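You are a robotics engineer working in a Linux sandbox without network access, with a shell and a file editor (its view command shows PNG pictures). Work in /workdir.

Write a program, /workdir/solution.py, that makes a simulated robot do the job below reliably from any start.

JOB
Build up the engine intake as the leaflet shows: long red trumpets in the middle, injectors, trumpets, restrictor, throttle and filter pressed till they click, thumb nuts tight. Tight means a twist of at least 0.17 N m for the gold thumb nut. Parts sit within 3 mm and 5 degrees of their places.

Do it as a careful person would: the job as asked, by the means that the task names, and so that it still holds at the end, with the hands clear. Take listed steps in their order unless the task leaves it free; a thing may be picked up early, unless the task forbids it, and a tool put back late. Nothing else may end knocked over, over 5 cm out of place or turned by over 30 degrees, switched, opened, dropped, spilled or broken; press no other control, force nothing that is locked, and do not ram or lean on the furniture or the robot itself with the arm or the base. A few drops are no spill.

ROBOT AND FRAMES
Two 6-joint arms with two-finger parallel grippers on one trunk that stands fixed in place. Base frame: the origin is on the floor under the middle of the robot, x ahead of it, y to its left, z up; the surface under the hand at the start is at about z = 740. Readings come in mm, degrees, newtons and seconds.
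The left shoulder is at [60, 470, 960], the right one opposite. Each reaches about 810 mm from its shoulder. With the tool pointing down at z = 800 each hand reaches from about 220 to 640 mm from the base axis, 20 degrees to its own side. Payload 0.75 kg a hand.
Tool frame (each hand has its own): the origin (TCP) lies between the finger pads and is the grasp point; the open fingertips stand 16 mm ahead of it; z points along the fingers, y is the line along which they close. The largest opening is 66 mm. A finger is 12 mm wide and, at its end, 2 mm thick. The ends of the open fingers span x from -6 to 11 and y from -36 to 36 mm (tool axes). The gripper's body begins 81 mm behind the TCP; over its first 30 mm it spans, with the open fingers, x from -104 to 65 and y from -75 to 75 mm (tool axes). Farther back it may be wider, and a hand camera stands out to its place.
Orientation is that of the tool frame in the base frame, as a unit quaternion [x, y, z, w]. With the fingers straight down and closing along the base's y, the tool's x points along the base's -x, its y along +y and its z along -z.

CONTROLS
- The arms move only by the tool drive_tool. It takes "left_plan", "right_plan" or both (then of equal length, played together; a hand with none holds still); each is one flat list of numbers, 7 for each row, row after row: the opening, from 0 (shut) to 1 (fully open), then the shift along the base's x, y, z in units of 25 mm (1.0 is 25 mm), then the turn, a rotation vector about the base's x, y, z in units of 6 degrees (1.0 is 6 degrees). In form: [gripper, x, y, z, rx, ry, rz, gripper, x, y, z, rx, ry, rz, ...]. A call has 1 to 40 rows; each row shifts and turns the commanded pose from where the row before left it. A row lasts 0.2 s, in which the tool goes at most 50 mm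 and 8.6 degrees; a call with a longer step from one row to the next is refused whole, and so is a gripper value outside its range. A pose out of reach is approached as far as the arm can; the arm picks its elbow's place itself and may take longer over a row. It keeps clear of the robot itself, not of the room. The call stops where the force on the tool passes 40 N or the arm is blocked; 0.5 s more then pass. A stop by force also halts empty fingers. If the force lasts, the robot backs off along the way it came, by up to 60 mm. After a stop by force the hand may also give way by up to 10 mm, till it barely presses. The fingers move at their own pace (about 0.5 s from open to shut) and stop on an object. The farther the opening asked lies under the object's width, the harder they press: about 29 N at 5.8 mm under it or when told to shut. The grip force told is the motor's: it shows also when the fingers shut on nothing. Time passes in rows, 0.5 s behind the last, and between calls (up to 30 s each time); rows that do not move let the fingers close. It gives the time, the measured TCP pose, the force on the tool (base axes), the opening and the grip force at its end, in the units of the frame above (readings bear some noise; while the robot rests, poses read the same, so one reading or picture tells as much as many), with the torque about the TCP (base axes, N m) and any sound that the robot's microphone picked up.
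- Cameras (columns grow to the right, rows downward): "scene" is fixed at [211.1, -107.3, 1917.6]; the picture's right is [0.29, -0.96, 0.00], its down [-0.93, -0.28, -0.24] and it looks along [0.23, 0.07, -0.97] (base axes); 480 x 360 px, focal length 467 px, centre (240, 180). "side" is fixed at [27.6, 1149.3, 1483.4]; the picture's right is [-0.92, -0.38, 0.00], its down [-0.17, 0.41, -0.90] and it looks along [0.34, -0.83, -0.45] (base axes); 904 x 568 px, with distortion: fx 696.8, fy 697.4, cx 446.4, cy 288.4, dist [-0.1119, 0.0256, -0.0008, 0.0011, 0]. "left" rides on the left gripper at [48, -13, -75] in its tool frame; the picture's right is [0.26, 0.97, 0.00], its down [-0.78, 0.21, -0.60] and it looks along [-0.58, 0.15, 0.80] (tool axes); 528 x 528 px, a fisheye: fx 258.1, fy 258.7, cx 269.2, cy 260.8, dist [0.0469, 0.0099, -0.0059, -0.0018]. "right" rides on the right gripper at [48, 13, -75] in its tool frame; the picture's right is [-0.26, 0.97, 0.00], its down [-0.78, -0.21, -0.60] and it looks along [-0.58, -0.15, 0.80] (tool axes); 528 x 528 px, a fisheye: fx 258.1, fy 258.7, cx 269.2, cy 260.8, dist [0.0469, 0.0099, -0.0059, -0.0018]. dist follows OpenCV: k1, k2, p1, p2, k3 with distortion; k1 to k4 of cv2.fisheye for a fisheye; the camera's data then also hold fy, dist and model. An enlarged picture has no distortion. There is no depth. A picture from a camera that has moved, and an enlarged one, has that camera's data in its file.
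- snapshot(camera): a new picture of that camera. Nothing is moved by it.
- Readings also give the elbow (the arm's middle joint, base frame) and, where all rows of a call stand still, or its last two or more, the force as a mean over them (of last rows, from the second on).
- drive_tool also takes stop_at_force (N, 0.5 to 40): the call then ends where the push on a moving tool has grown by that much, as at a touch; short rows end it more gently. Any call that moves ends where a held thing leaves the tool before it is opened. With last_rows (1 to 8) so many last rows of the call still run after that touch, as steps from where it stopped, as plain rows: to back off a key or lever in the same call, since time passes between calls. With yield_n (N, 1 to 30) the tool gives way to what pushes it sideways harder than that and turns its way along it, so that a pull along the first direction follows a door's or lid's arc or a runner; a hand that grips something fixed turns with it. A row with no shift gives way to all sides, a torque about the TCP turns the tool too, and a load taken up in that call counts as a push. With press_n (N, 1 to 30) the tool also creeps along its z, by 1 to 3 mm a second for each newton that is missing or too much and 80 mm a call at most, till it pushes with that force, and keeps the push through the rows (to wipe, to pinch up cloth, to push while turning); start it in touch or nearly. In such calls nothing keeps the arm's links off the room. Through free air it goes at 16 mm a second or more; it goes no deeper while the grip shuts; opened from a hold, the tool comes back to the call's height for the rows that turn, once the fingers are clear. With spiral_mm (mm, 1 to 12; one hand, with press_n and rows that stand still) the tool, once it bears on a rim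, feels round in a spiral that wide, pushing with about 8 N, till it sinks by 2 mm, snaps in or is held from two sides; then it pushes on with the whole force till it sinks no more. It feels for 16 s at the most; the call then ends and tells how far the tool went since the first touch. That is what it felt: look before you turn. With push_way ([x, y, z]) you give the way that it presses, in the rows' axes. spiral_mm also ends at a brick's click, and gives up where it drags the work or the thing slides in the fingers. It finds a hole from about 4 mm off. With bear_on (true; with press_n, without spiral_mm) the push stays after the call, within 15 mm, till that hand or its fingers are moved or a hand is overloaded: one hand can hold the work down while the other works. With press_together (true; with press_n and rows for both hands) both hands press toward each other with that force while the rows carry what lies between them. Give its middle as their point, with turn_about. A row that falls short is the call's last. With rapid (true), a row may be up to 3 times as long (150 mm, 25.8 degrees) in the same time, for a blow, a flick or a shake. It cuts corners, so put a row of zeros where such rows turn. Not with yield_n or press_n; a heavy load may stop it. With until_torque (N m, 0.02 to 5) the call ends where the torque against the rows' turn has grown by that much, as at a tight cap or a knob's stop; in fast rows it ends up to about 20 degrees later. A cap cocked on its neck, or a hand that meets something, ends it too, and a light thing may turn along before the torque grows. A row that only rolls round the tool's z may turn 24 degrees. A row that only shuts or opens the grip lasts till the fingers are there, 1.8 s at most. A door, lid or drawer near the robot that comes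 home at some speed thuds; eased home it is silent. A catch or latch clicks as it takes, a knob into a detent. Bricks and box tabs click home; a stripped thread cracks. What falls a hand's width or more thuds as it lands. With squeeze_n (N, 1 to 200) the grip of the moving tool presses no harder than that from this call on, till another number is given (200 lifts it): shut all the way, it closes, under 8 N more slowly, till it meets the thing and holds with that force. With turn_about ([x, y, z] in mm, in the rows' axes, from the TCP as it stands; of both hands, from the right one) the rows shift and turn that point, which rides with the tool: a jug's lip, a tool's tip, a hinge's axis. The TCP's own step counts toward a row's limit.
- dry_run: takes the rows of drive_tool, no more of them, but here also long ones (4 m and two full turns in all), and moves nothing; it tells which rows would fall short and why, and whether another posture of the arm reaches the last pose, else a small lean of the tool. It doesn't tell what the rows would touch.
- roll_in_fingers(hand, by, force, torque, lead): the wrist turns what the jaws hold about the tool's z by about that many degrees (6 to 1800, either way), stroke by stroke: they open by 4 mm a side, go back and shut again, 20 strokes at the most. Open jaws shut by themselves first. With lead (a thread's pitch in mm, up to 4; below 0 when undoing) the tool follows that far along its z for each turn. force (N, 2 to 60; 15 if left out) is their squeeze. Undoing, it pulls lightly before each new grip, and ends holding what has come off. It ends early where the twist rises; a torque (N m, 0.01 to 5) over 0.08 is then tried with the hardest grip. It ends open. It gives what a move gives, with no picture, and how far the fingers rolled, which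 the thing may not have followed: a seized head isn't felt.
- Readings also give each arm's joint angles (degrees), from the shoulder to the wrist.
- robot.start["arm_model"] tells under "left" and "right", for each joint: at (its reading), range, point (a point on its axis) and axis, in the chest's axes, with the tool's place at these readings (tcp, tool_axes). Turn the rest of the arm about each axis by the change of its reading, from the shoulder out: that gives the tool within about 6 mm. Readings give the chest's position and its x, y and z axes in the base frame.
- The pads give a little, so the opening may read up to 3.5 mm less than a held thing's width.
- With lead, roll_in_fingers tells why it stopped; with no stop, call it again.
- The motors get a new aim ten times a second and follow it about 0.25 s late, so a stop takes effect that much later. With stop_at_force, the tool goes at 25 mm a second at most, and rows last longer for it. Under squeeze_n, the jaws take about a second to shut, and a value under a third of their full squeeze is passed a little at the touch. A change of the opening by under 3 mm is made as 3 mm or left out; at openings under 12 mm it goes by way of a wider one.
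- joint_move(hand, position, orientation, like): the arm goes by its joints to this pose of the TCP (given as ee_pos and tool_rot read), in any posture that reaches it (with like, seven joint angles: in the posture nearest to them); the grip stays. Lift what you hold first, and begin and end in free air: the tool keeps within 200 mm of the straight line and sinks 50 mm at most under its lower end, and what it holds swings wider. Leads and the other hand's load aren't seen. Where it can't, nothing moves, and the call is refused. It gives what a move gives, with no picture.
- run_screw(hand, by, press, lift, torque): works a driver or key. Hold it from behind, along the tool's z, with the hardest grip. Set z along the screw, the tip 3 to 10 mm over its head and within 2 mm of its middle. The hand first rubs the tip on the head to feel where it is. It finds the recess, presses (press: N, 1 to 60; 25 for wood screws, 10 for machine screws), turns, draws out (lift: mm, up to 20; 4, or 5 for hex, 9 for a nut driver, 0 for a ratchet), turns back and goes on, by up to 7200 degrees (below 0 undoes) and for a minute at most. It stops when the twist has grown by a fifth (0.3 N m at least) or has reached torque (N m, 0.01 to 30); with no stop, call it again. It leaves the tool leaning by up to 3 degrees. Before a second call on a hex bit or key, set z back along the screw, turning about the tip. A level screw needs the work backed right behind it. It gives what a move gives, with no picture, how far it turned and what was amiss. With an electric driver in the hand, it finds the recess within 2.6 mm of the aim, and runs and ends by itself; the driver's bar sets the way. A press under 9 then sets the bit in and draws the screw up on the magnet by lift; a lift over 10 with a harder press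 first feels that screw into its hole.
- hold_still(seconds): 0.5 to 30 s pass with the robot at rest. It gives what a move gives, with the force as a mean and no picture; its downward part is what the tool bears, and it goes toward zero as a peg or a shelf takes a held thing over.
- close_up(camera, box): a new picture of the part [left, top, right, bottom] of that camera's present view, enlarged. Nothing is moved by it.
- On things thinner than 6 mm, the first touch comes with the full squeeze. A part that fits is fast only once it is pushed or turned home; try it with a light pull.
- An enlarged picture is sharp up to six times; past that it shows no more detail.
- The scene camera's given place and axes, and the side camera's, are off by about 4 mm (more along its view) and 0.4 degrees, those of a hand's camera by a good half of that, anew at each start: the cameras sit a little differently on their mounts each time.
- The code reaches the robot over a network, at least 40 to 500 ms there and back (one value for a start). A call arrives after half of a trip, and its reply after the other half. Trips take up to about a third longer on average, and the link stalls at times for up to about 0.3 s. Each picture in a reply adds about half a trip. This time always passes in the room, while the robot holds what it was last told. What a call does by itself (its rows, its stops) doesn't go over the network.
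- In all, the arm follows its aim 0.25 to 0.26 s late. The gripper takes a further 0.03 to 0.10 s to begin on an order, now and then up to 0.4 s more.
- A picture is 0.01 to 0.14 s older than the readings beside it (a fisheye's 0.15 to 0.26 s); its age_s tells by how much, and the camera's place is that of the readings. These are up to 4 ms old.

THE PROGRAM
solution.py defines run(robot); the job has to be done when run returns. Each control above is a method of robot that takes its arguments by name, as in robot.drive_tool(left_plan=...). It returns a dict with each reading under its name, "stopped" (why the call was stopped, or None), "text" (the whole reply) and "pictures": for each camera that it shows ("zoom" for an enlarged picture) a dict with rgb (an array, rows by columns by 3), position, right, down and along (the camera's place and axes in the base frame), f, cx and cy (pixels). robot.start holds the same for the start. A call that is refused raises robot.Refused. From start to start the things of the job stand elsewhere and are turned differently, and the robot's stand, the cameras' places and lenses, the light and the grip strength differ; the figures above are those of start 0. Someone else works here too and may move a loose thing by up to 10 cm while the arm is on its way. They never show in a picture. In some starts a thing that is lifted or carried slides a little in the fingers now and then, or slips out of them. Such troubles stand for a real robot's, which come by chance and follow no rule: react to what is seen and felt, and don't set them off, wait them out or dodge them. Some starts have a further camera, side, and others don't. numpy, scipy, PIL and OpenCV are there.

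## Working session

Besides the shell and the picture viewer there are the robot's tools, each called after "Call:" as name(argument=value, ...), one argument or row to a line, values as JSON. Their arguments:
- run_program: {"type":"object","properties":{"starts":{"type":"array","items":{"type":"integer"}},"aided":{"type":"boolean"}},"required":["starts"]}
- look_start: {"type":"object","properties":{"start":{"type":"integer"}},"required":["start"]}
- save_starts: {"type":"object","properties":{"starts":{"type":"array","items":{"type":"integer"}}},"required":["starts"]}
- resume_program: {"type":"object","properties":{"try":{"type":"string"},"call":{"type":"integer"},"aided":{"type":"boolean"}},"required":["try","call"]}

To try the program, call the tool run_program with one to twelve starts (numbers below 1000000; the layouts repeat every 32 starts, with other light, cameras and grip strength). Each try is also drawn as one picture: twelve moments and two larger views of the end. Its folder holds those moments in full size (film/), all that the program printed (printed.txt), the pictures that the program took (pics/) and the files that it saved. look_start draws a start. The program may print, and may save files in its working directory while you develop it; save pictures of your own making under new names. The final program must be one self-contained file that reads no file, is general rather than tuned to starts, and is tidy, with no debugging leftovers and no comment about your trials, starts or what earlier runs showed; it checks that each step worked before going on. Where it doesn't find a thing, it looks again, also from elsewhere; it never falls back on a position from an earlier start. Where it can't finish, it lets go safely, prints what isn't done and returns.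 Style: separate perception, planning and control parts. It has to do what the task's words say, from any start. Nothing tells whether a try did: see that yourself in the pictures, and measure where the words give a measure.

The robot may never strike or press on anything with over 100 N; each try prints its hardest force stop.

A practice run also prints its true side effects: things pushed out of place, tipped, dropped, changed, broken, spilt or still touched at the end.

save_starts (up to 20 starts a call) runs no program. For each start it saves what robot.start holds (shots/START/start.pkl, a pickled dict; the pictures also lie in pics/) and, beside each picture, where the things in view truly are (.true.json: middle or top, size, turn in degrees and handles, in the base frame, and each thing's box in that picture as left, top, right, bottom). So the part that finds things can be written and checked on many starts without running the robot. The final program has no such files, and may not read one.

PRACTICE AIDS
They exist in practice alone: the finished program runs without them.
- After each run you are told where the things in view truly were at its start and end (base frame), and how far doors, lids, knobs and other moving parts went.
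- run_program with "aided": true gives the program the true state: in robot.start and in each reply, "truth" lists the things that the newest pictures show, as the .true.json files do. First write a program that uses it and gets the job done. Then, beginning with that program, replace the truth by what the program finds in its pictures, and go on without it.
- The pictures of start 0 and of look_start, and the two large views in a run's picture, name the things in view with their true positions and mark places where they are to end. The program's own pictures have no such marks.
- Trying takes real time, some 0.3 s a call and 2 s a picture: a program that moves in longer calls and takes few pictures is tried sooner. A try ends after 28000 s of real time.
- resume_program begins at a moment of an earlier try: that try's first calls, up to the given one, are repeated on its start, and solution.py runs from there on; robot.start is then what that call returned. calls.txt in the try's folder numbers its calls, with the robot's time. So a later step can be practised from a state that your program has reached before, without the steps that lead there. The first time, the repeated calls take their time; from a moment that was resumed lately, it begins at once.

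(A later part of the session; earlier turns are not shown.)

Call:
run_program(
  starts=[192,193,194,195,196,197,198,199],
  aided=false,
)

```text
start 192: the program ran to its end; ended at 1999 s after 1162 calls; force stops 26, the hardest at 51 N; side effects: none; picture: runs/050_start192/film.png
truly, at the start (base frame, mm): rail pillar middle [574.0, 230.0, 763.0], turned -113.0 degrees; rail pillar middle [697.0, 183.0, 763.0], turned -118.0 degrees; fuel rail middle [296.0, -78.0, 749.0], turned -83.0 degrees; plenum cover middle [596.0, 344.0, 778.0], turned 1.0 degrees; fuel injector middle [383.0, 102.0, 773.0], turned -83.0 degrees; fuel injector middle [390.0, 48.0, 773.0], turned -83.0 degrees; fuel injector middle [396.0, -7.0, 773.0], turned -83.0 degrees; fuel injector middle [403.0, -61.0, 773.0], turned -83.0 degrees; gold thumb nut middle [328.0, 114.0, 746.0], turned -94.0 degrees; gold thumb nut middle [306.0, 165.0, 746.0], turned -103.0 degrees; short intake trumpet middle [344.0, -258.0, 758.0], turned -93.0 degrees; long intake trumpet middle [317.0, -342.0, 765.0], turned -124.0 degrees; long intake trumpet middle [492.0, -240.0, 765.0], turned -101.0 degrees; short intake trumpet middle [420.0, -395.0, 758.0], turned -108.0 degrees; gold thumb nut middle [524.0, 135.0, 746.0], turned -76.0 degrees; gold thumb nut middle [624.0, 174.0, 746.0], turned -63.0 degrees
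truly, at the end (base frame, mm): rail pillar middle [477.0, -105.0, 777.0], turned 169.0 degrees; rail pillar middle [477.0, 35.0, 777.0], turned 179.0 degrees; fuel rail middle [477.0, -34.0, 809.0], turned -90.0 degrees; plenum cover middle [602.0, 343.0, 778.0], turned 1.0 degrees; fuel injector middle [473.0, 70.0, 782.0], turned -91.0 degrees; fuel injector middle [473.0, 0.0, 782.0], turned -89.0 degrees; fuel injector middle [473.0, -140.0, 782.0], turned -89.0 degrees; fuel injector middle [473.0, -70.0, 782.0], turned -90.0 degrees; gold thumb nut middle [477.0, -105.0, 824.0], turned -100.0 degrees; gold thumb nut middle [306.0, 165.0, 746.0], turned -103.0 degrees; short intake trumpet middle [555.0, 70.0, 806.0], turned -177.0 degrees; long intake trumpet middle [555.0, -70.0, 813.0], turned -25.0 degrees; long intake trumpet middle [555.0, 0.0, 813.0], turned -125.0 degrees; short intake trumpet middle [555.0, -140.0, 806.0], turned -177.0 degrees; gold thumb nut middle [477.0, 35.0, 824.0], turned -95.0 degrees; gold thumb nut middle [624.0, 174.0, 746.0], turned -63.0 degrees
Stopped, as the left arm was stopped on its way. Not done: plenum cover, nuts on the cover, restrictor, throttle, air filter

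start 193: the program ran to its end; ended at 3034 s after 1872 calls; force stops 1, the hardest at 40 N; side effects: none; picture: runs/050_start193/film.png
truly, at the start (base frame, mm): rail pillar middle [507.0, 198.0, 763.0], turned -86.0 degrees; rail pillar middle [564.0, 248.0, 763.0], turned -76.0 degrees; fuel rail middle [265.0, -92.0, 749.0], turned -93.0 degrees; plenum cover middle [439.0, 337.0, 778.0], turned -3.0 degrees; fuel injector middle [347.0, 135.0, 773.0], turned -91.0 degrees; fuel injector middle [346.0, 80.0, 773.0], turned -91.0 degrees; fuel injector middle [345.0, 25.0, 773.0], turned -91.0 degrees; fuel injector middle [344.0, -30.0, 773.0], turned -91.0 degrees; gold thumb nut middle [287.0, 219.0, 746.0], turned -118.0 degrees; gold thumb nut middle [338.0, 226.0, 746.0], turned -121.0 degrees; short intake trumpet middle [458.0, -193.0, 758.0], turned -89.0 degrees; long intake trumpet middle [340.0, -282.0, 765.0], turned -81.0 degrees; long intake trumpet middle [348.0, -141.0, 765.0], turned -92.0 degrees; short intake trumpet middle [380.0, -407.0, 758.0], turned -83.0 degrees; gold thumb nut middle [393.0, 225.0, 746.0], turned -79.0 degrees; gold thumb nut middle [512.0, 237.0, 746.0], turned -102.0 degrees
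truly, at the end (base frame, mm): rail pillar middle [427.0, 85.0, 777.0], turned -144.0 degrees; rail pillar middle [427.0, -56.0, 777.0], turned -138.0 degrees; fuel rail middle [427.0, 14.0, 809.0], turned -90.0 degrees; plenum cover middle [504.0, 15.0, 834.0], turned -90.0 degrees; fuel injector middle [423.0, -20.0, 782.0], turned -90.0 degrees; fuel injector middle [423.0, 120.0, 782.0], turned -89.0 degrees; fuel injector middle [423.0, 50.0, 782.0], turned -90.0 degrees; fuel injector middle [423.0, -90.0, 782.0], turned -89.0 degrees; gold thumb nut middle [505.0, 85.0, 864.0], turned -93.0 degrees; gold thumb nut middle [505.0, -55.0, 864.0], turned -114.0 degrees; short intake trumpet middle [505.0, 120.0, 806.0], turned 34.0 degrees; long intake trumpet middle [505.0, -20.0, 813.0], turned -13.0 degrees; long intake trumpet middle [505.0, 50.0, 813.0], turned -110.0 degrees; short intake trumpet middle [505.0, -90.0, 806.0], turned 10.0 degrees; gold thumb nut middle [427.0, 85.0, 824.0], turned -116.0 degrees; gold thumb nut middle [427.0, -55.0, 824.0], turned 160.0 degrees

start 194: the program ran to its end; ended at 2870 s after 1646 calls; force stops 0; side effects: none; picture: runs/050_start194/film.png
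truly, at the start (base frame, mm): rail pillar middle [548.0, 244.0, 763.0], turned -109.0 degrees; rail pillar middle [625.0, 224.0, 763.0], turned -82.0 degrees; fuel rail middle [299.0, 17.0, 749.0], turned -90.0 degrees; plenum cover middle [580.0, 394.0, 778.0], turned -27.0 degrees; fuel injector middle [400.0, 47.0, 773.0], turned -106.0 degrees; fuel injector middle [385.0, -5.0, 773.0], turned -106.0 degrees; fuel injector middle [370.0, -58.0, 773.0], turned -106.0 degrees; fuel injector middle [354.0, -111.0, 773.0], turned -106.0 degrees; gold thumb nut middle [353.0, 122.0, 746.0], turned -79.0 degrees; gold thumb nut middle [388.0, 260.0, 746.0], turned -105.0 degrees; short intake trumpet middle [415.0, -224.0, 758.0], turned -77.0 degrees; long intake trumpet middle [315.0, -188.0, 765.0], turned -110.0 degrees; long intake trumpet middle [494.0, -199.0, 765.0], turned -87.0 degrees; short intake trumpet middle [471.0, -388.0, 758.0], turned -56.0 degrees; gold thumb nut middle [569.0, 183.0, 746.0], turned -126.0 degrees; gold thumb nut middle [375.0, 184.0, 746.0], turned -68.0 degrees
truly, at the end (base frame, mm): rail pillar middle [478.0, 85.0, 777.0], turned -147.0 degrees; rail pillar middle [477.0, -55.0, 777.0], turned -97.0 degrees; fuel rail middle [477.0, 15.0, 809.0], turned -90.0 degrees; plenum cover middle [554.0, 14.0, 834.0], turned -90.0 degrees; fuel injector middle [473.0, 50.0, 782.0], turned -90.0 degrees; fuel injector middle [473.0, 120.0, 782.0], turned -90.0 degrees; fuel injector middle [473.0, -20.0, 782.0], turned -90.0 degrees; fuel injector middle [473.0, -90.0, 782.0], turned -89.0 degrees; gold thumb nut middle [477.0, -55.0, 824.0], turned -96.0 degrees; gold thumb nut middle [555.0, 85.0, 864.0], turned 173.0 degrees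; short intake trumpet middle [555.0, 120.0, 806.0], turned 15.0 degrees; long intake trumpet middle [555.0, 50.0, 813.0], turned -119.0 degrees; long intake trumpet middle [555.0, -20.0, 813.0], turned -28.0 degrees; short intake trumpet middle [555.0, -90.0, 806.0], turned 23.0 degrees; gold thumb nut middle [555.0, -55.0, 864.0], turned -140.0 degrees; gold thumb nut middle [477.0, 85.0, 824.0], turned -114.0 degrees

start 195: the program ran to its end; ended at 2843 s after 1565 calls; force stops 0; side effects: none; picture: runs/050_start195/film.png
truly, at the start (base frame, mm): rail pillar middle [609.0, 206.0, 763.0], turned -61.0 degrees; rail pillar middle [676.0, 219.0, 763.0], turned -112.0 degrees; fuel rail middle [270.0, 9.0, 749.0], turned -83.0 degrees; plenum cover middle [474.0, 373.0, 778.0], turned 19.0 degrees; fuel injector middle [348.0, 48.0, 773.0], turned -87.0 degrees; fuel injector middle [351.0, -7.0, 773.0], turned -87.0 degrees; fuel injector middle [353.0, -62.0, 773.0], turned -87.0 degrees; fuel injector middle [356.0, -117.0, 773.0], turned -87.0 degrees; gold thumb nut middle [316.0, 178.0, 746.0], turned -111.0 degrees; gold thumb nut middle [366.0, 159.0, 746.0], turned -62.0 degrees; short intake trumpet middle [367.0, -195.0, 758.0], turned -87.0 degrees; long intake trumpet middle [286.0, -197.0, 765.0], turned -60.0 degrees; long intake trumpet middle [469.0, -210.0, 765.0], turned -97.0 degrees; short intake trumpet middle [402.0, -413.0, 758.0], turned -77.0 degrees; gold thumb nut middle [497.0, 206.0, 746.0], turned -92.0 degrees; gold thumb nut middle [574.0, 258.0, 746.0], turned -63.0 degrees
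truly, at the end (base frame, mm): rail pillar middle [427.0, -55.0, 777.0], turned -90.0 degrees; rail pillar middle [427.0, 85.0, 777.0], turned -174.0 degrees; fuel rail middle [428.0, 14.0, 809.0], turned -90.0 degrees; plenum cover middle [505.0, 14.0, 834.0], turned -90.0 degrees; fuel injector middle [423.0, 120.0, 782.0], turned -91.0 degrees; fuel injector middle [423.0, -20.0, 782.0], turned -91.0 degrees; fuel injector middle [423.0, -90.0, 782.0], turned -90.0 degrees; fuel injector middle [423.0, 50.0, 782.0], turned -90.0 degrees; gold thumb nut middle [505.0, -55.0, 864.0], turned -106.0 degrees; gold thumb nut middle [505.0, 85.0, 864.0], turned -124.0 degrees; short intake trumpet middle [505.0, 120.0, 806.0], turned -52.0 degrees; long intake trumpet middle [505.0, -20.0, 813.0], turned -11.0 degrees; long intake trumpet middle [505.0, 50.0, 813.0], turned -34.0 degrees; short intake trumpet middle [505.0, -90.0, 806.0], turned 0.0 degrees; gold thumb nut middle [427.0, 85.0, 824.0], turned -130.0 degrees; gold thumb nut middle [427.0, -55.0, 824.0], turned -163.0 degrees

start 196: the program ran to its end; ended at 3259 s after 1758 calls; force stops 1, the hardest at 40 N; side effects: none; picture: runs/050_start196/film.png
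truly, at the start (base frame, mm): rail pillar middle [567.0, 174.0, 763.0], turned -68.0 degrees; rail pillar middle [621.0, 75.0, 763.0], turned -106.0 degrees; fuel rail middle [288.0, -112.0, 749.0], turned -88.0 degrees; plenum cover middle [585.0, 292.0, 778.0], turned 6.0 degrees; fuel injector middle [382.0, 77.0, 773.0], turned -93.0 degrees; fuel injector middle [379.0, 22.0, 773.0], turned -93.0 degrees; fuel injector middle [376.0, -33.0, 773.0], turned -93.0 degrees; fuel injector middle [374.0, -88.0, 773.0], turned -93.0 degrees; gold thumb nut middle [466.0, 144.0, 746.0], turned -68.0 degrees; gold thumb nut middle [294.0, 124.0, 746.0], turned -67.0 degrees; short intake trumpet middle [393.0, -238.0, 758.0], turned -95.0 degrees; long intake trumpet middle [329.0, -358.0, 765.0], turned -90.0 degrees; long intake trumpet middle [492.0, -224.0, 765.0], turned -88.0 degrees; short intake trumpet middle [464.0, -424.0, 758.0], turned -101.0 degrees; gold thumb nut middle [398.0, 176.0, 746.0], turned -81.0 degrees; gold thumb nut middle [523.0, 198.0, 746.0], turned -81.0 degrees
truly, at the end (base frame, mm): rail pillar middle [477.0, -105.0, 777.0], turned -148.0 degrees; rail pillar middle [477.0, 34.0, 777.0], turned -173.0 degrees; fuel rail middle [477.0, -36.0, 809.0], turned -90.0 degrees; plenum cover middle [555.0, -36.0, 834.0], turned -90.0 degrees; fuel injector middle [473.0, 70.0, 782.0], turned -90.0 degrees; fuel injector middle [473.0, 0.0, 782.0], turned -90.0 degrees; fuel injector middle [473.0, -70.0, 782.0], turned -90.0 degrees; fuel injector middle [473.0, -140.0, 782.0], turned -90.0 degrees; gold thumb nut middle [477.0, 35.0, 824.0], turned -98.0 degrees; gold thumb nut middle [477.0, -105.0, 824.0], turned -75.0 degrees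; short intake trumpet middle [555.0, -140.0, 806.0], turned 59.0 degrees; long intake trumpet middle [555.0, -70.0, 813.0], turned 3.0 degrees; long intake trumpet middle [555.0, 0.0, 813.0], turned -120.0 degrees; short intake trumpet middle [555.0, 70.0, 806.0], turned -11.0 degrees; gold thumb nut middle [555.0, 35.0, 864.0], turned -68.0 degrees; gold thumb nut middle [555.0, -105.0, 864.0], turned -167.0 degrees

start 197: the program ran to its end; ended at 3094 s after 1777 calls; force stops 0; side effects: none; picture: runs/050_start197/film.png
truly, at the start (base frame, mm): rail pillar middle [556.0, 213.0, 763.0], turned -56.0 degrees; rail pillar middle [556.0, 253.0, 763.0], turned -113.0 degrees; fuel rail middle [285.0, 34.0, 749.0], turned -88.0 degrees; plenum cover middle [483.0, 386.0, 778.0], turned -24.0 degrees; fuel injector middle [405.0, 108.0, 773.0], turned -92.0 degrees; fuel injector middle [403.0, 53.0, 773.0], turned -92.0 degrees; fuel injector middle [400.0, -2.0, 773.0], turned -92.0 degrees; fuel injector middle [398.0, -57.0, 773.0], turned -92.0 degrees; gold thumb nut middle [334.0, 213.0, 746.0], turned -80.0 degrees; gold thumb nut middle [343.0, 124.0, 746.0], turned -96.0 degrees; short intake trumpet middle [435.0, -172.0, 758.0], turned -112.0 degrees; long intake trumpet middle [343.0, -289.0, 765.0], turned -119.0 degrees; long intake trumpet middle [523.0, -177.0, 765.0], turned -103.0 degrees; short intake trumpet middle [411.0, -410.0, 758.0], turned -106.0 degrees; gold thumb nut middle [396.0, 212.0, 746.0], turned -69.0 degrees; gold thumb nut middle [421.0, 167.0, 746.0], turned -105.0 degrees
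truly, at the end (base frame, mm): rail pillar middle [477.0, -56.0, 777.0], turned -138.0 degrees; rail pillar middle [477.0, 84.0, 777.0], turned -154.0 degrees; fuel rail middle [477.0, 15.0, 809.0], turned -90.0 degrees; plenum cover middle [554.0, 14.0, 834.0], turned -90.0 degrees; fuel injector middle [473.0, 120.0, 782.0], turned -89.0 degrees; fuel injector middle [473.0, -20.0, 782.0], turned -91.0 degrees; fuel injector middle [473.0, 50.0, 782.0], turned -90.0 degrees; fuel injector middle [473.0, -90.0, 782.0], turned -90.0 degrees; gold thumb nut middle [555.0, 85.0, 864.0], turned -155.0 degrees; gold thumb nut middle [477.0, -55.0, 824.0], turned -106.0 degrees; short intake trumpet middle [555.0, 120.0, 806.0], turned -57.0 degrees; long intake trumpet middle [555.0, -20.0, 813.0], turned 37.0 degrees; long intake trumpet middle [555.0, 50.0, 813.0], turned -120.0 degrees; short intake trumpet middle [555.0, -90.0, 806.0], turned -30.0 degrees; gold thumb nut middle [555.0, -55.0, 864.0], turned -60.0 degrees; gold thumb nut middle [477.0, 85.0, 824.0], turned -155.0 degrees

start 198: the program ran to its end; ended at 3080 s after 1612 calls; force stops 0; side effects: none; picture: runs/050_start198/film.png
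truly, at the start (base frame, mm): rail pillar middle [652.0, 249.0, 763.0], turned -129.0 degrees; rail pillar middle [576.0, 209.0, 763.0], turned -124.0 degrees; fuel rail middle [306.0, 42.0, 749.0], turned -97.0 degrees; plenum cover middle [440.0, 389.0, 778.0], turned 30.0 degrees; fuel injector middle [405.0, 171.0, 773.0], turned -98.0 degrees; fuel injector middle [397.0, 117.0, 773.0], turned -98.0 degrees; fuel injector middle [389.0, 62.0, 773.0], turned -98.0 degrees; fuel injector middle [381.0, 8.0, 773.0], turned -98.0 degrees; gold thumb nut middle [318.0, 249.0, 746.0], turned -110.0 degrees; gold thumb nut middle [486.0, 194.0, 746.0], turned -99.0 degrees; short intake trumpet middle [345.0, -178.0, 758.0], turned -89.0 degrees; long intake trumpet middle [324.0, -271.0, 765.0], turned -89.0 degrees; long intake trumpet middle [527.0, -169.0, 765.0], turned -66.0 degrees; short intake trumpet middle [578.0, -417.0, 758.0], turned -57.0 degrees; gold thumb nut middle [378.0, 229.0, 746.0], turned -104.0 degrees; gold thumb nut middle [440.0, 238.0, 746.0], turned -99.0 degrees
truly, at the end (base frame, mm): rail pillar middle [477.0, -56.0, 777.0], turned -140.0 degrees; rail pillar middle [478.0, 85.0, 777.0], turned -156.0 degrees; fuel rail middle [477.0, 14.0, 809.0], turned -90.0 degrees; plenum cover middle [555.0, 15.0, 834.0], turned 89.0 degrees; fuel injector middle [473.0, 50.0, 782.0], turned -91.0 degrees; fuel injector middle [473.0, 120.0, 782.0], turned -91.0 degrees; fuel injector middle [473.0, -20.0, 782.0], turned -91.0 degrees; fuel injector middle [473.0, -90.0, 782.0], turned -89.0 degrees; gold thumb nut middle [555.0, 85.0, 864.0], turned -82.0 degrees; gold thumb nut middle [477.0, -55.0, 824.0], turned -101.0 degrees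; short intake trumpet middle [555.0, 120.0, 806.0], turned -85.0 degrees; long intake trumpet middle [555.0, -20.0, 813.0], turned -131.0 degrees; long intake trumpet middle [555.0, 50.0, 813.0], turned -87.0 degrees; short intake trumpet middle [555.0, -90.0, 806.0], turned -46.0 degrees; gold thumb nut middle [555.0, -55.0, 864.0], turned 160.0 degrees; gold thumb nut middle [477.0, 85.0, 824.0], turned -140.0 degrees

start 199: the program ran to its end; ended at 3179 s after 1747 calls; force stops 0; side effects: none; picture: runs/050_start199/film.png
truly, at the start (base frame, mm): rail pillar middle [657.0, 226.0, 763.0], turned -102.0 degrees; rail pillar middle [537.0, 227.0, 763.0], turned -107.0 degrees; fuel rail middle [314.0, 75.0, 749.0], turned -100.0 degrees; plenum cover middle [541.0, 426.0, 778.0], turned 0.0 degrees; fuel injector middle [392.0, 213.0, 773.0], turned -89.0 degrees; fuel injector middle [392.0, 158.0, 773.0], turned -89.0 degrees; fuel injector middle [393.0, 103.0, 773.0], turned -89.0 degrees; fuel injector middle [393.0, 48.0, 773.0], turned -89.0 degrees; gold thumb nut middle [335.0, 277.0, 746.0], turned -122.0 degrees; gold thumb nut middle [404.0, 345.0, 746.0], turned -122.0 degrees; short intake trumpet middle [418.0, -121.0, 758.0], turned -82.0 degrees; long intake trumpet middle [430.0, -289.0, 765.0], turned -69.0 degrees; long intake trumpet middle [497.0, -152.0, 765.0], turned -98.0 degrees; short intake trumpet middle [538.0, -340.0, 758.0], turned -68.0 degrees; gold thumb nut middle [489.0, 247.0, 746.0], turned -105.0 degrees; gold thumb nut middle [401.0, 288.0, 746.0], turned -127.0 degrees
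truly, at the end (base frame, mm): rail pillar middle [477.0, -5.0, 777.0], turned -150.0 degrees; rail pillar middle [477.0, 135.0, 777.0], turned -91.0 degrees; fuel rail middle [477.0, 65.0, 809.0], turned -90.0 degrees; plenum cover middle [554.0, 64.0, 834.0], turned -90.0 degrees; fuel injector middle [473.0, 100.0, 782.0], turned -90.0 degrees; fuel injector middle [473.0, 30.0, 782.0], turned -91.0 degrees; fuel injector middle [473.0, 170.0, 782.0], turned -90.0 degrees; fuel injector middle [473.0, -40.0, 782.0], turned -89.0 degrees; gold thumb nut middle [555.0, 135.0, 864.0], turned 160.0 degrees; gold thumb nut middle [555.0, -5.0, 864.0], turned -120.0 degrees; short intake trumpet middle [555.0, 170.0, 806.0], turned -90.0 degrees; long intake trumpet middle [555.0, 30.0, 813.0], turned -10.0 degrees; long intake trumpet middle [555.0, 100.0, 813.0], turned -65.0 degrees; short intake trumpet middle [555.0, -40.0, 806.0], turned -80.0 degrees; gold thumb nut middle [477.0, -5.0, 824.0], turned -112.0 degrees; gold thumb nut middle [477.0, 135.0, 824.0], turned -105.0 degrees
```

```bash
cd /workdir; ls runs/050_start192 | head; cat src/g_arm.py; grep -n -i "force" runs/050_start192/calls.txt | head -60
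```

```text
calls.txt
film
film.png
pics
printed.txt
solution.py


# ======================================================================================
# Control: one arm
# ======================================================================================
ROW_SHIFT, ROW_TURN = 42.0, 7.5 * DEG
FAST_TURN = 1.5 * DEG   # a joint that ends a move with a longer row may coast on
PIXELS_PER_MM = 4.5
DITHER = np.array([0, 0, 0, 0, 0, 1.5]) * DEG
STIFFNESS = np.array([68, 265, 240, 58, 100, 18]) * 1000.0   # N mm per radian


class Calibration:
    """Where an arm's tool and camera truly are at a reading. The numbers are the offsets of the six
    joints, the shift of the shoulder and the twist of the camera on its mount."""

    SIGMA = np.r_[np.full(6, 2.5 * DEG), 8.0, 8.0, 3.0, spread(2.5, 0.3)]
    NOISE = spread(0.35, 0.1)

    def __init__(self, shoulder, mount):
        self.shoulder, self.mount = shoulder, mount
        self.numbers, self.sightings = np.zeros(15), []

    def tool(self, q, numbers=None):
        numbers = self.numbers if numbers is None else numbers
        return shifted(tool_pose(q + numbers[:6]), self.shoulder + numbers[6:9])

    def camera(self, q, numbers=None):
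        numbers = self.numbers if numbers is None else numbers
        return self.tool(q, numbers) @ self.mount @ nudge(numbers[9:])

    def joints(self, T):
        return joint_angles(shifted(T, -self.shoulder - self.numbers[6:9])) - self.numbers[:6]

    def learn(self, q, fit, true_pose):
        """Takes in a fit, made about the tool at the reading q, of a thing whose pose is known."""
        pivot = self.tool(q)
        covariance = np.linalg.inv(fit.info + np.diag(spread(30, 15) ** -2)) + np.diag(self.NOISE ** 2)
        seen = inv(self.camera(q)) @ fit.T @ inv(true_pose) @ pivot
        self.sightings = self.sightings[-39:] + [(q, inv(pivot), seen, np.linalg.inv(np.linalg.cholesky(covariance)))]
        misses = lambda n: np.array([w @ twist_of(back @ self.camera(at, n) @ T) for at, back, T, w in self.sightings])
        for _ in range(2):
            now = misses(self.numbers)
            trust = (1 + (now ** 2).mean(1, keepdims=True) / 6) ** -0.5
            changes = [(misses(self.numbers + 1e-3 * s) - now) * trust * 1e3 for s in np.diag(self.SIGMA)]
            J = np.reshape(changes, (15, -1)).T
            self.numbers = self.numbers - self.SIGMA * np.linalg.solve(
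                J.T @ J + np.eye(15), J.T @ (now * trust).ravel() + self.numbers / self.SIGMA)


def jacobian(q, spot=PINCH):
    """How a spot of the tool moves and the tool turns with each joint."""
    T = tool_pose(q)
    moved = [tool_pose(q + 1e-6 * e) for e in np.eye(6)]
    turn = lambda D: np.array([D[2, 1], D[0, 2], D[1, 0]])
    return np.array([np.r_[apply(M, spot) - apply(T, spot), turn(M[:3, :3] @ T[:3, :3].T)] for M in moved]).T * 1e6


def give(q, down):
    """How far the joints give under a force (N) that presses the pinch down."""
    return -down * jacobian(q)[2] / STIFFNESS


def friction(q, weight):
    """How far the command must lie from the joint angles q for them to stay there with a weight (N) in
    the hand: the middle and the half width of the band in which friction holds them."""
    load, sag = 6.3 * np.sin(q[1] + ELBOW_OFFSET) + 2.4 * np.sin(q[1] + q[2]) + 1.4, give(q, weight)
    middle = -np.array([0, 0.155 * load, 0.37, 0, 0, 0]) * DEG - sag
    return middle, np.array([0.17, 0.1 * load, 0.35, 0.03, 0.03, 0.03]) * DEG + 0.55 * np.abs(sag)


class Arm:
    """Moves one arm along true poses, making up for its offsets and for the friction and the give of
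    its joints. `sense` tells for each joint where in its band of friction it is (-1 to 1). In free air
    the command follows from that and from where the arm has got to; while the hand touches something
    it is kept in `command`."""

    def __init__(self, robot, name):
        self.robot, self.name = robot, name
        self.take(robot.start)
        self.shoulder = np.add(robot.start["chest position"], robot.start["arm_model"][name]["point"][1]).round()
        self.mount = inv(self.read_pose) @ View.of(robot.start["pictures"][name]).T
        self.calibration = Calibration(self.shoulder, self.mount)
        self.sense, self.borne, self.command = np.zeros(6), 0.0, None
        self.aim_opening = FULL_OPENING
        self.load, self.grip, self.in_tool = None, None, None
        self.clicks, self.tried = 0, []

    def take(self, reply):
        read = lambda key: np.array(reply[f"{self.name}_{key}"], float)
        self.read_pose = pose(Rotation.from_quat(read("tool_rot")).as_matrix(), read("ee_pos"))
        self.opening, self.stopped = float(read("opening")), reply.get("stopped") or ""

    @property
    def q(self):
        return joint_angles(shifted(self.read_pose, -self.shoulder))

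    @property
    def tool(self):
        return self.calibration.tool(self.q)

    def holds(self, grip):
        return abs(self.opening - grip.width + 1) < 0.22 * grip.width + 1

    def play(self, rows, **options):
        """Drives the rows; tells whether they all ran."""
        for first in range(0, len(rows), 40):
            plan = [float(number) for row in rows[first:first + 40] for number in row]
            reply = self.robot.drive_tool(**{f"{self.name}_plan": plan}, **options)
            self.take(reply)
            self.clicks += "snap" in str(reply.get("heard"))
            if self.stopped:
                self.command = self.q if "now the measured one" in self.stopped else None
                break
        if self.load and not self.holds(self.grip):
            raise Mishap(f"the {self.load.kind.name} has left the fingers")
        return not self.stopped

    def still(self, count=1):
        return [[self.aim_opening / FULL_OPENING, 0, 0, 0, 0, 0, 0]] * count

    def holding_command(self, q):
        middle, band = friction(q, self.borne)
        return q + middle + band * self.sense

    def present_command(self):
        return self.holding_command(self.q) if self.command is None else self.command

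    def send(self, start, commands, touching=False, rest=0, **options):
        """Takes the command through these joint angles, one to a row. The wrist follows small turns only
        along with larger ones, so the hand rolls a little to and fro in rows that hardly turn it."""
        path, rows = [start], []
        for k, q in enumerate(commands):
            turning = np.abs(q - path[-1]).max() > 3 * DEG
            path.append(q if turning else q + DITHER / 2 * (-1) ** (len(commands) - k))
        poses = [tool_pose(q) for q in [*path, commands[-1] + DITHER, commands[-1]]]
        for A, B in zip(poses, poses[1:]):
            shift, turn = B[:3, 3] - A[:3, 3], rotvec(B[:3, :3] @ A[:3, :3].T)
            parts = int(max(length(shift) / 49.5, length(turn) / (8.5 * DEG))) + 1
            rows += [[self.aim_opening / FULL_OPENING, *shift / (25 * parts), *turn / (6 * DEG * parts)]] * parts
        self.command = commands[-1] if touching else None
        return self.play(rows + self.still(rest), **options)

    def go(self, joints, down=0.0, **options):
        """Takes the arm through these joint angles, bearing down with a force (N) on what it touches."""
        start, commands, way = self.present_command(), [], [self.q, *joints]
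        self.borne = self.grip.weight if self.load else 0.0
        for last, q in zip(way, joints):
            self.sense = np.clip(self.sense + (q - last) / (0.03 * DEG), -1, 1)
            commands.append(self.holding_command(q) + give(q, down))
        ran = self.send(start, commands, **options)
        if self.command is None:
            band = friction(self.q, self.borne)[1]
            slid = (np.ptp(way, axis=0) > 1.5 * band) & (np.abs(way[-1] - way[-2]) < FAST_TURN)
            self.sense = np.where(slid, self.sense, np.clip(self.sense + (way[-1] - self.q) / band, -1, 1))
        return ran

    def follow(self, poses, opening=None, **options):
        """Goes through poses, one to a row."""
        self.aim_opening = self.aim_opening if opening is None else opening
        return self.go([self.calibration.joints(T) for T in poses], **options)

    def slide(self, goal, step=ROW_SHIFT, **options):
        """Goes straight to a pose."""
        return self.follow(between(self.tool, goal, step), **options)

    def rise(self, height):
        return self.slide(shifted(self.tool, height * UP), 12)

    def swing(self, point, lean, heading, **options):
        """Turns the tool about the upright through a point that it pinches."""
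        start = heading + wrap(heading_of(self.tool) - heading)
        headings = np.linspace(start, heading, int(abs(heading - start) / (8 * DEG)) + 2)[1:]
        return self.follow([hand_pose(point, h, lean) for h in headings], **options)

    def offset(self, goal):
        """Where the foot of the load is, seen from its goal."""
        return (self.tool @ self.in_tool)[:3, 3] - goal[:3, 3]

    def push(self, force, touch=None, rows=3):
        """Bears down with a force (N) on what the hand touches, or met at the joint angles `touch`; with no
        force, the arm relaxes."""
        q, start = self.q if touch is None else touch, self.present_command()
        self.sense, self.borne = np.clip(give(q, force) / (0.5 * DEG), -1, 1), 0.0
        goal = self.holding_command(q) + give(q, force)
        return self.send(start, [start + (goal - start) * k / rows for k in range(1, rows + 1)], touching=True, rest=1)

    def shoulder_turn(self, q, drop):
        """The turn of the shoulder alone that lowers the pinch by `drop`."""
        return np.eye(6)[1] * -drop / jacobian(q + self.calibration.numbers[:6])[2, 1]

    def above(self, T, height):
        """The pose from which a dip by `height` leads to T."""
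        q = self.calibration.joints(T)
        return self.calibration.tool(q - self.shoulder_turn(q, height))

    def dip(self, drop, **options):
        """Lowers the hand by the shoulder alone, which keeps the friction of the other joints out of its way."""
        turn, rows = self.shoulder_turn(self.q, drop), int(abs(drop) / 3) + 1
        return self.go([self.q + turn * k / rows for k in range(1, rows + 1)], **options)

    def gap_to(self, goal, across, along, spot, turn):
        """The gap between the tool and a goal, and how the joints close it. Its units are `along` for a spot of
        the tool on the way of a dip, `across` beside that way, and `turn` for the tool's turn."""
        J, tool = jacobian(self.q + self.calibration.numbers[:6], spot), self.tool
        scale = np.diag(1 / np.r_[across, across, along, np.full(3, turn)])
        scale[:2, 2] = -J[:2, 1] / J[2, 1] / across
        return scale @ J, scale @ np.r_[apply(goal, spot) - apply(tool, spot), rotvec(goal[:3, :3] @ tool[:3, :3].T)]

    def settle(self, goal, across, along, spot=PINCH, turn=1.3 * DEG, tries=7):
        """Corrects the pose till the gap to a goal is within its units; a small gap is partly chance."""
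        for _ in range(tries):
            J, gap = self.gap_to(goal, across, along, spot, turn)
            size = max(length(gap[:2]), abs(gap[2]), length(gap[3:]) / 1.5)
            if size < 1:
                return True
            self.go([self.q + self.correction(J, gap) * np.interp(size, (1, 4), (0.7, 1))])
        return False

    def creep(self, goal, spot):
        """Goes slowly to a pose close by, in touch with something."""
        step = self.correction(*self.gap_to(goal, 0.6, 1.0, spot, 1.5 * DEG))
        rows = int(length(goal[:3, 3] - self.tool[:3, 3]) / 3) + 1
        return self.go([self.q + step * k / rows for k in range(1, rows + 1)], touching=True)

    def correction(self, J, gap):
        """The cheapest change of the joints that closes a gap. Each of the big joints brings in an error when it
        moves, above all when it turns back, so it is left alone if its part matters little."""
        options = []
        for big in itertools.product((0, 1), repeat=3):
            free = np.r_[big, 1, 1, 1]
            step = np.linalg.solve((J * free).T @ (J * free) + np.eye(6) / (6 * DEG) ** 2, (J * free).T @ gap)
            errors = free * np.array([0.04, 0.06, 0.06, 0, 0, 0]) * DEG * np.where(step * self.sense < 0, 2, 1)
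            options.append((((J @ step - gap) ** 2).sum() + ((J * errors) ** 2).sum(), step))
        return min(options, key=lambda option: option[0])[1]

    def set_jaws(self, opening, squeeze=200):
        self.aim_opening = opening
        self.play(self.still(), squeeze_n=squeeze)

    def look(self, around=None, radius=np.inf):
        """A picture from the hand, enlarged to a ball about a point if that is small, and the reading it belongs to."""
        whole = View.of(self.robot.start["pictures"][self.name])
        whole.T = self.calibration.camera(self.q)
        distance = 1.0 if around is None else length(around - whole.T[:3, 3])
        half = max(whole.focal[0] * radius / distance, 44)
        if half > 170:
            view = View.of(self.robot.snapshot(camera=self.name)["pictures"][self.name])
        else:
            middle = np.clip(whole.project(around), half, whole.size - half)
            box = [float(v) for v in np.r_[middle - half, middle + half]]
            view = View.of(self.robot.close_up(camera=self.name, box=box)["pictures"]["zoom"])
            view = view.shrunk(min(1.0, PIXELS_PER_MM * distance / view.focal[0]))
        q = joint_angles(shifted(view.T @ inv(self.mount), -self.shoulder))
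        view.T = self.calibration.camera(q)
        return view, q
```

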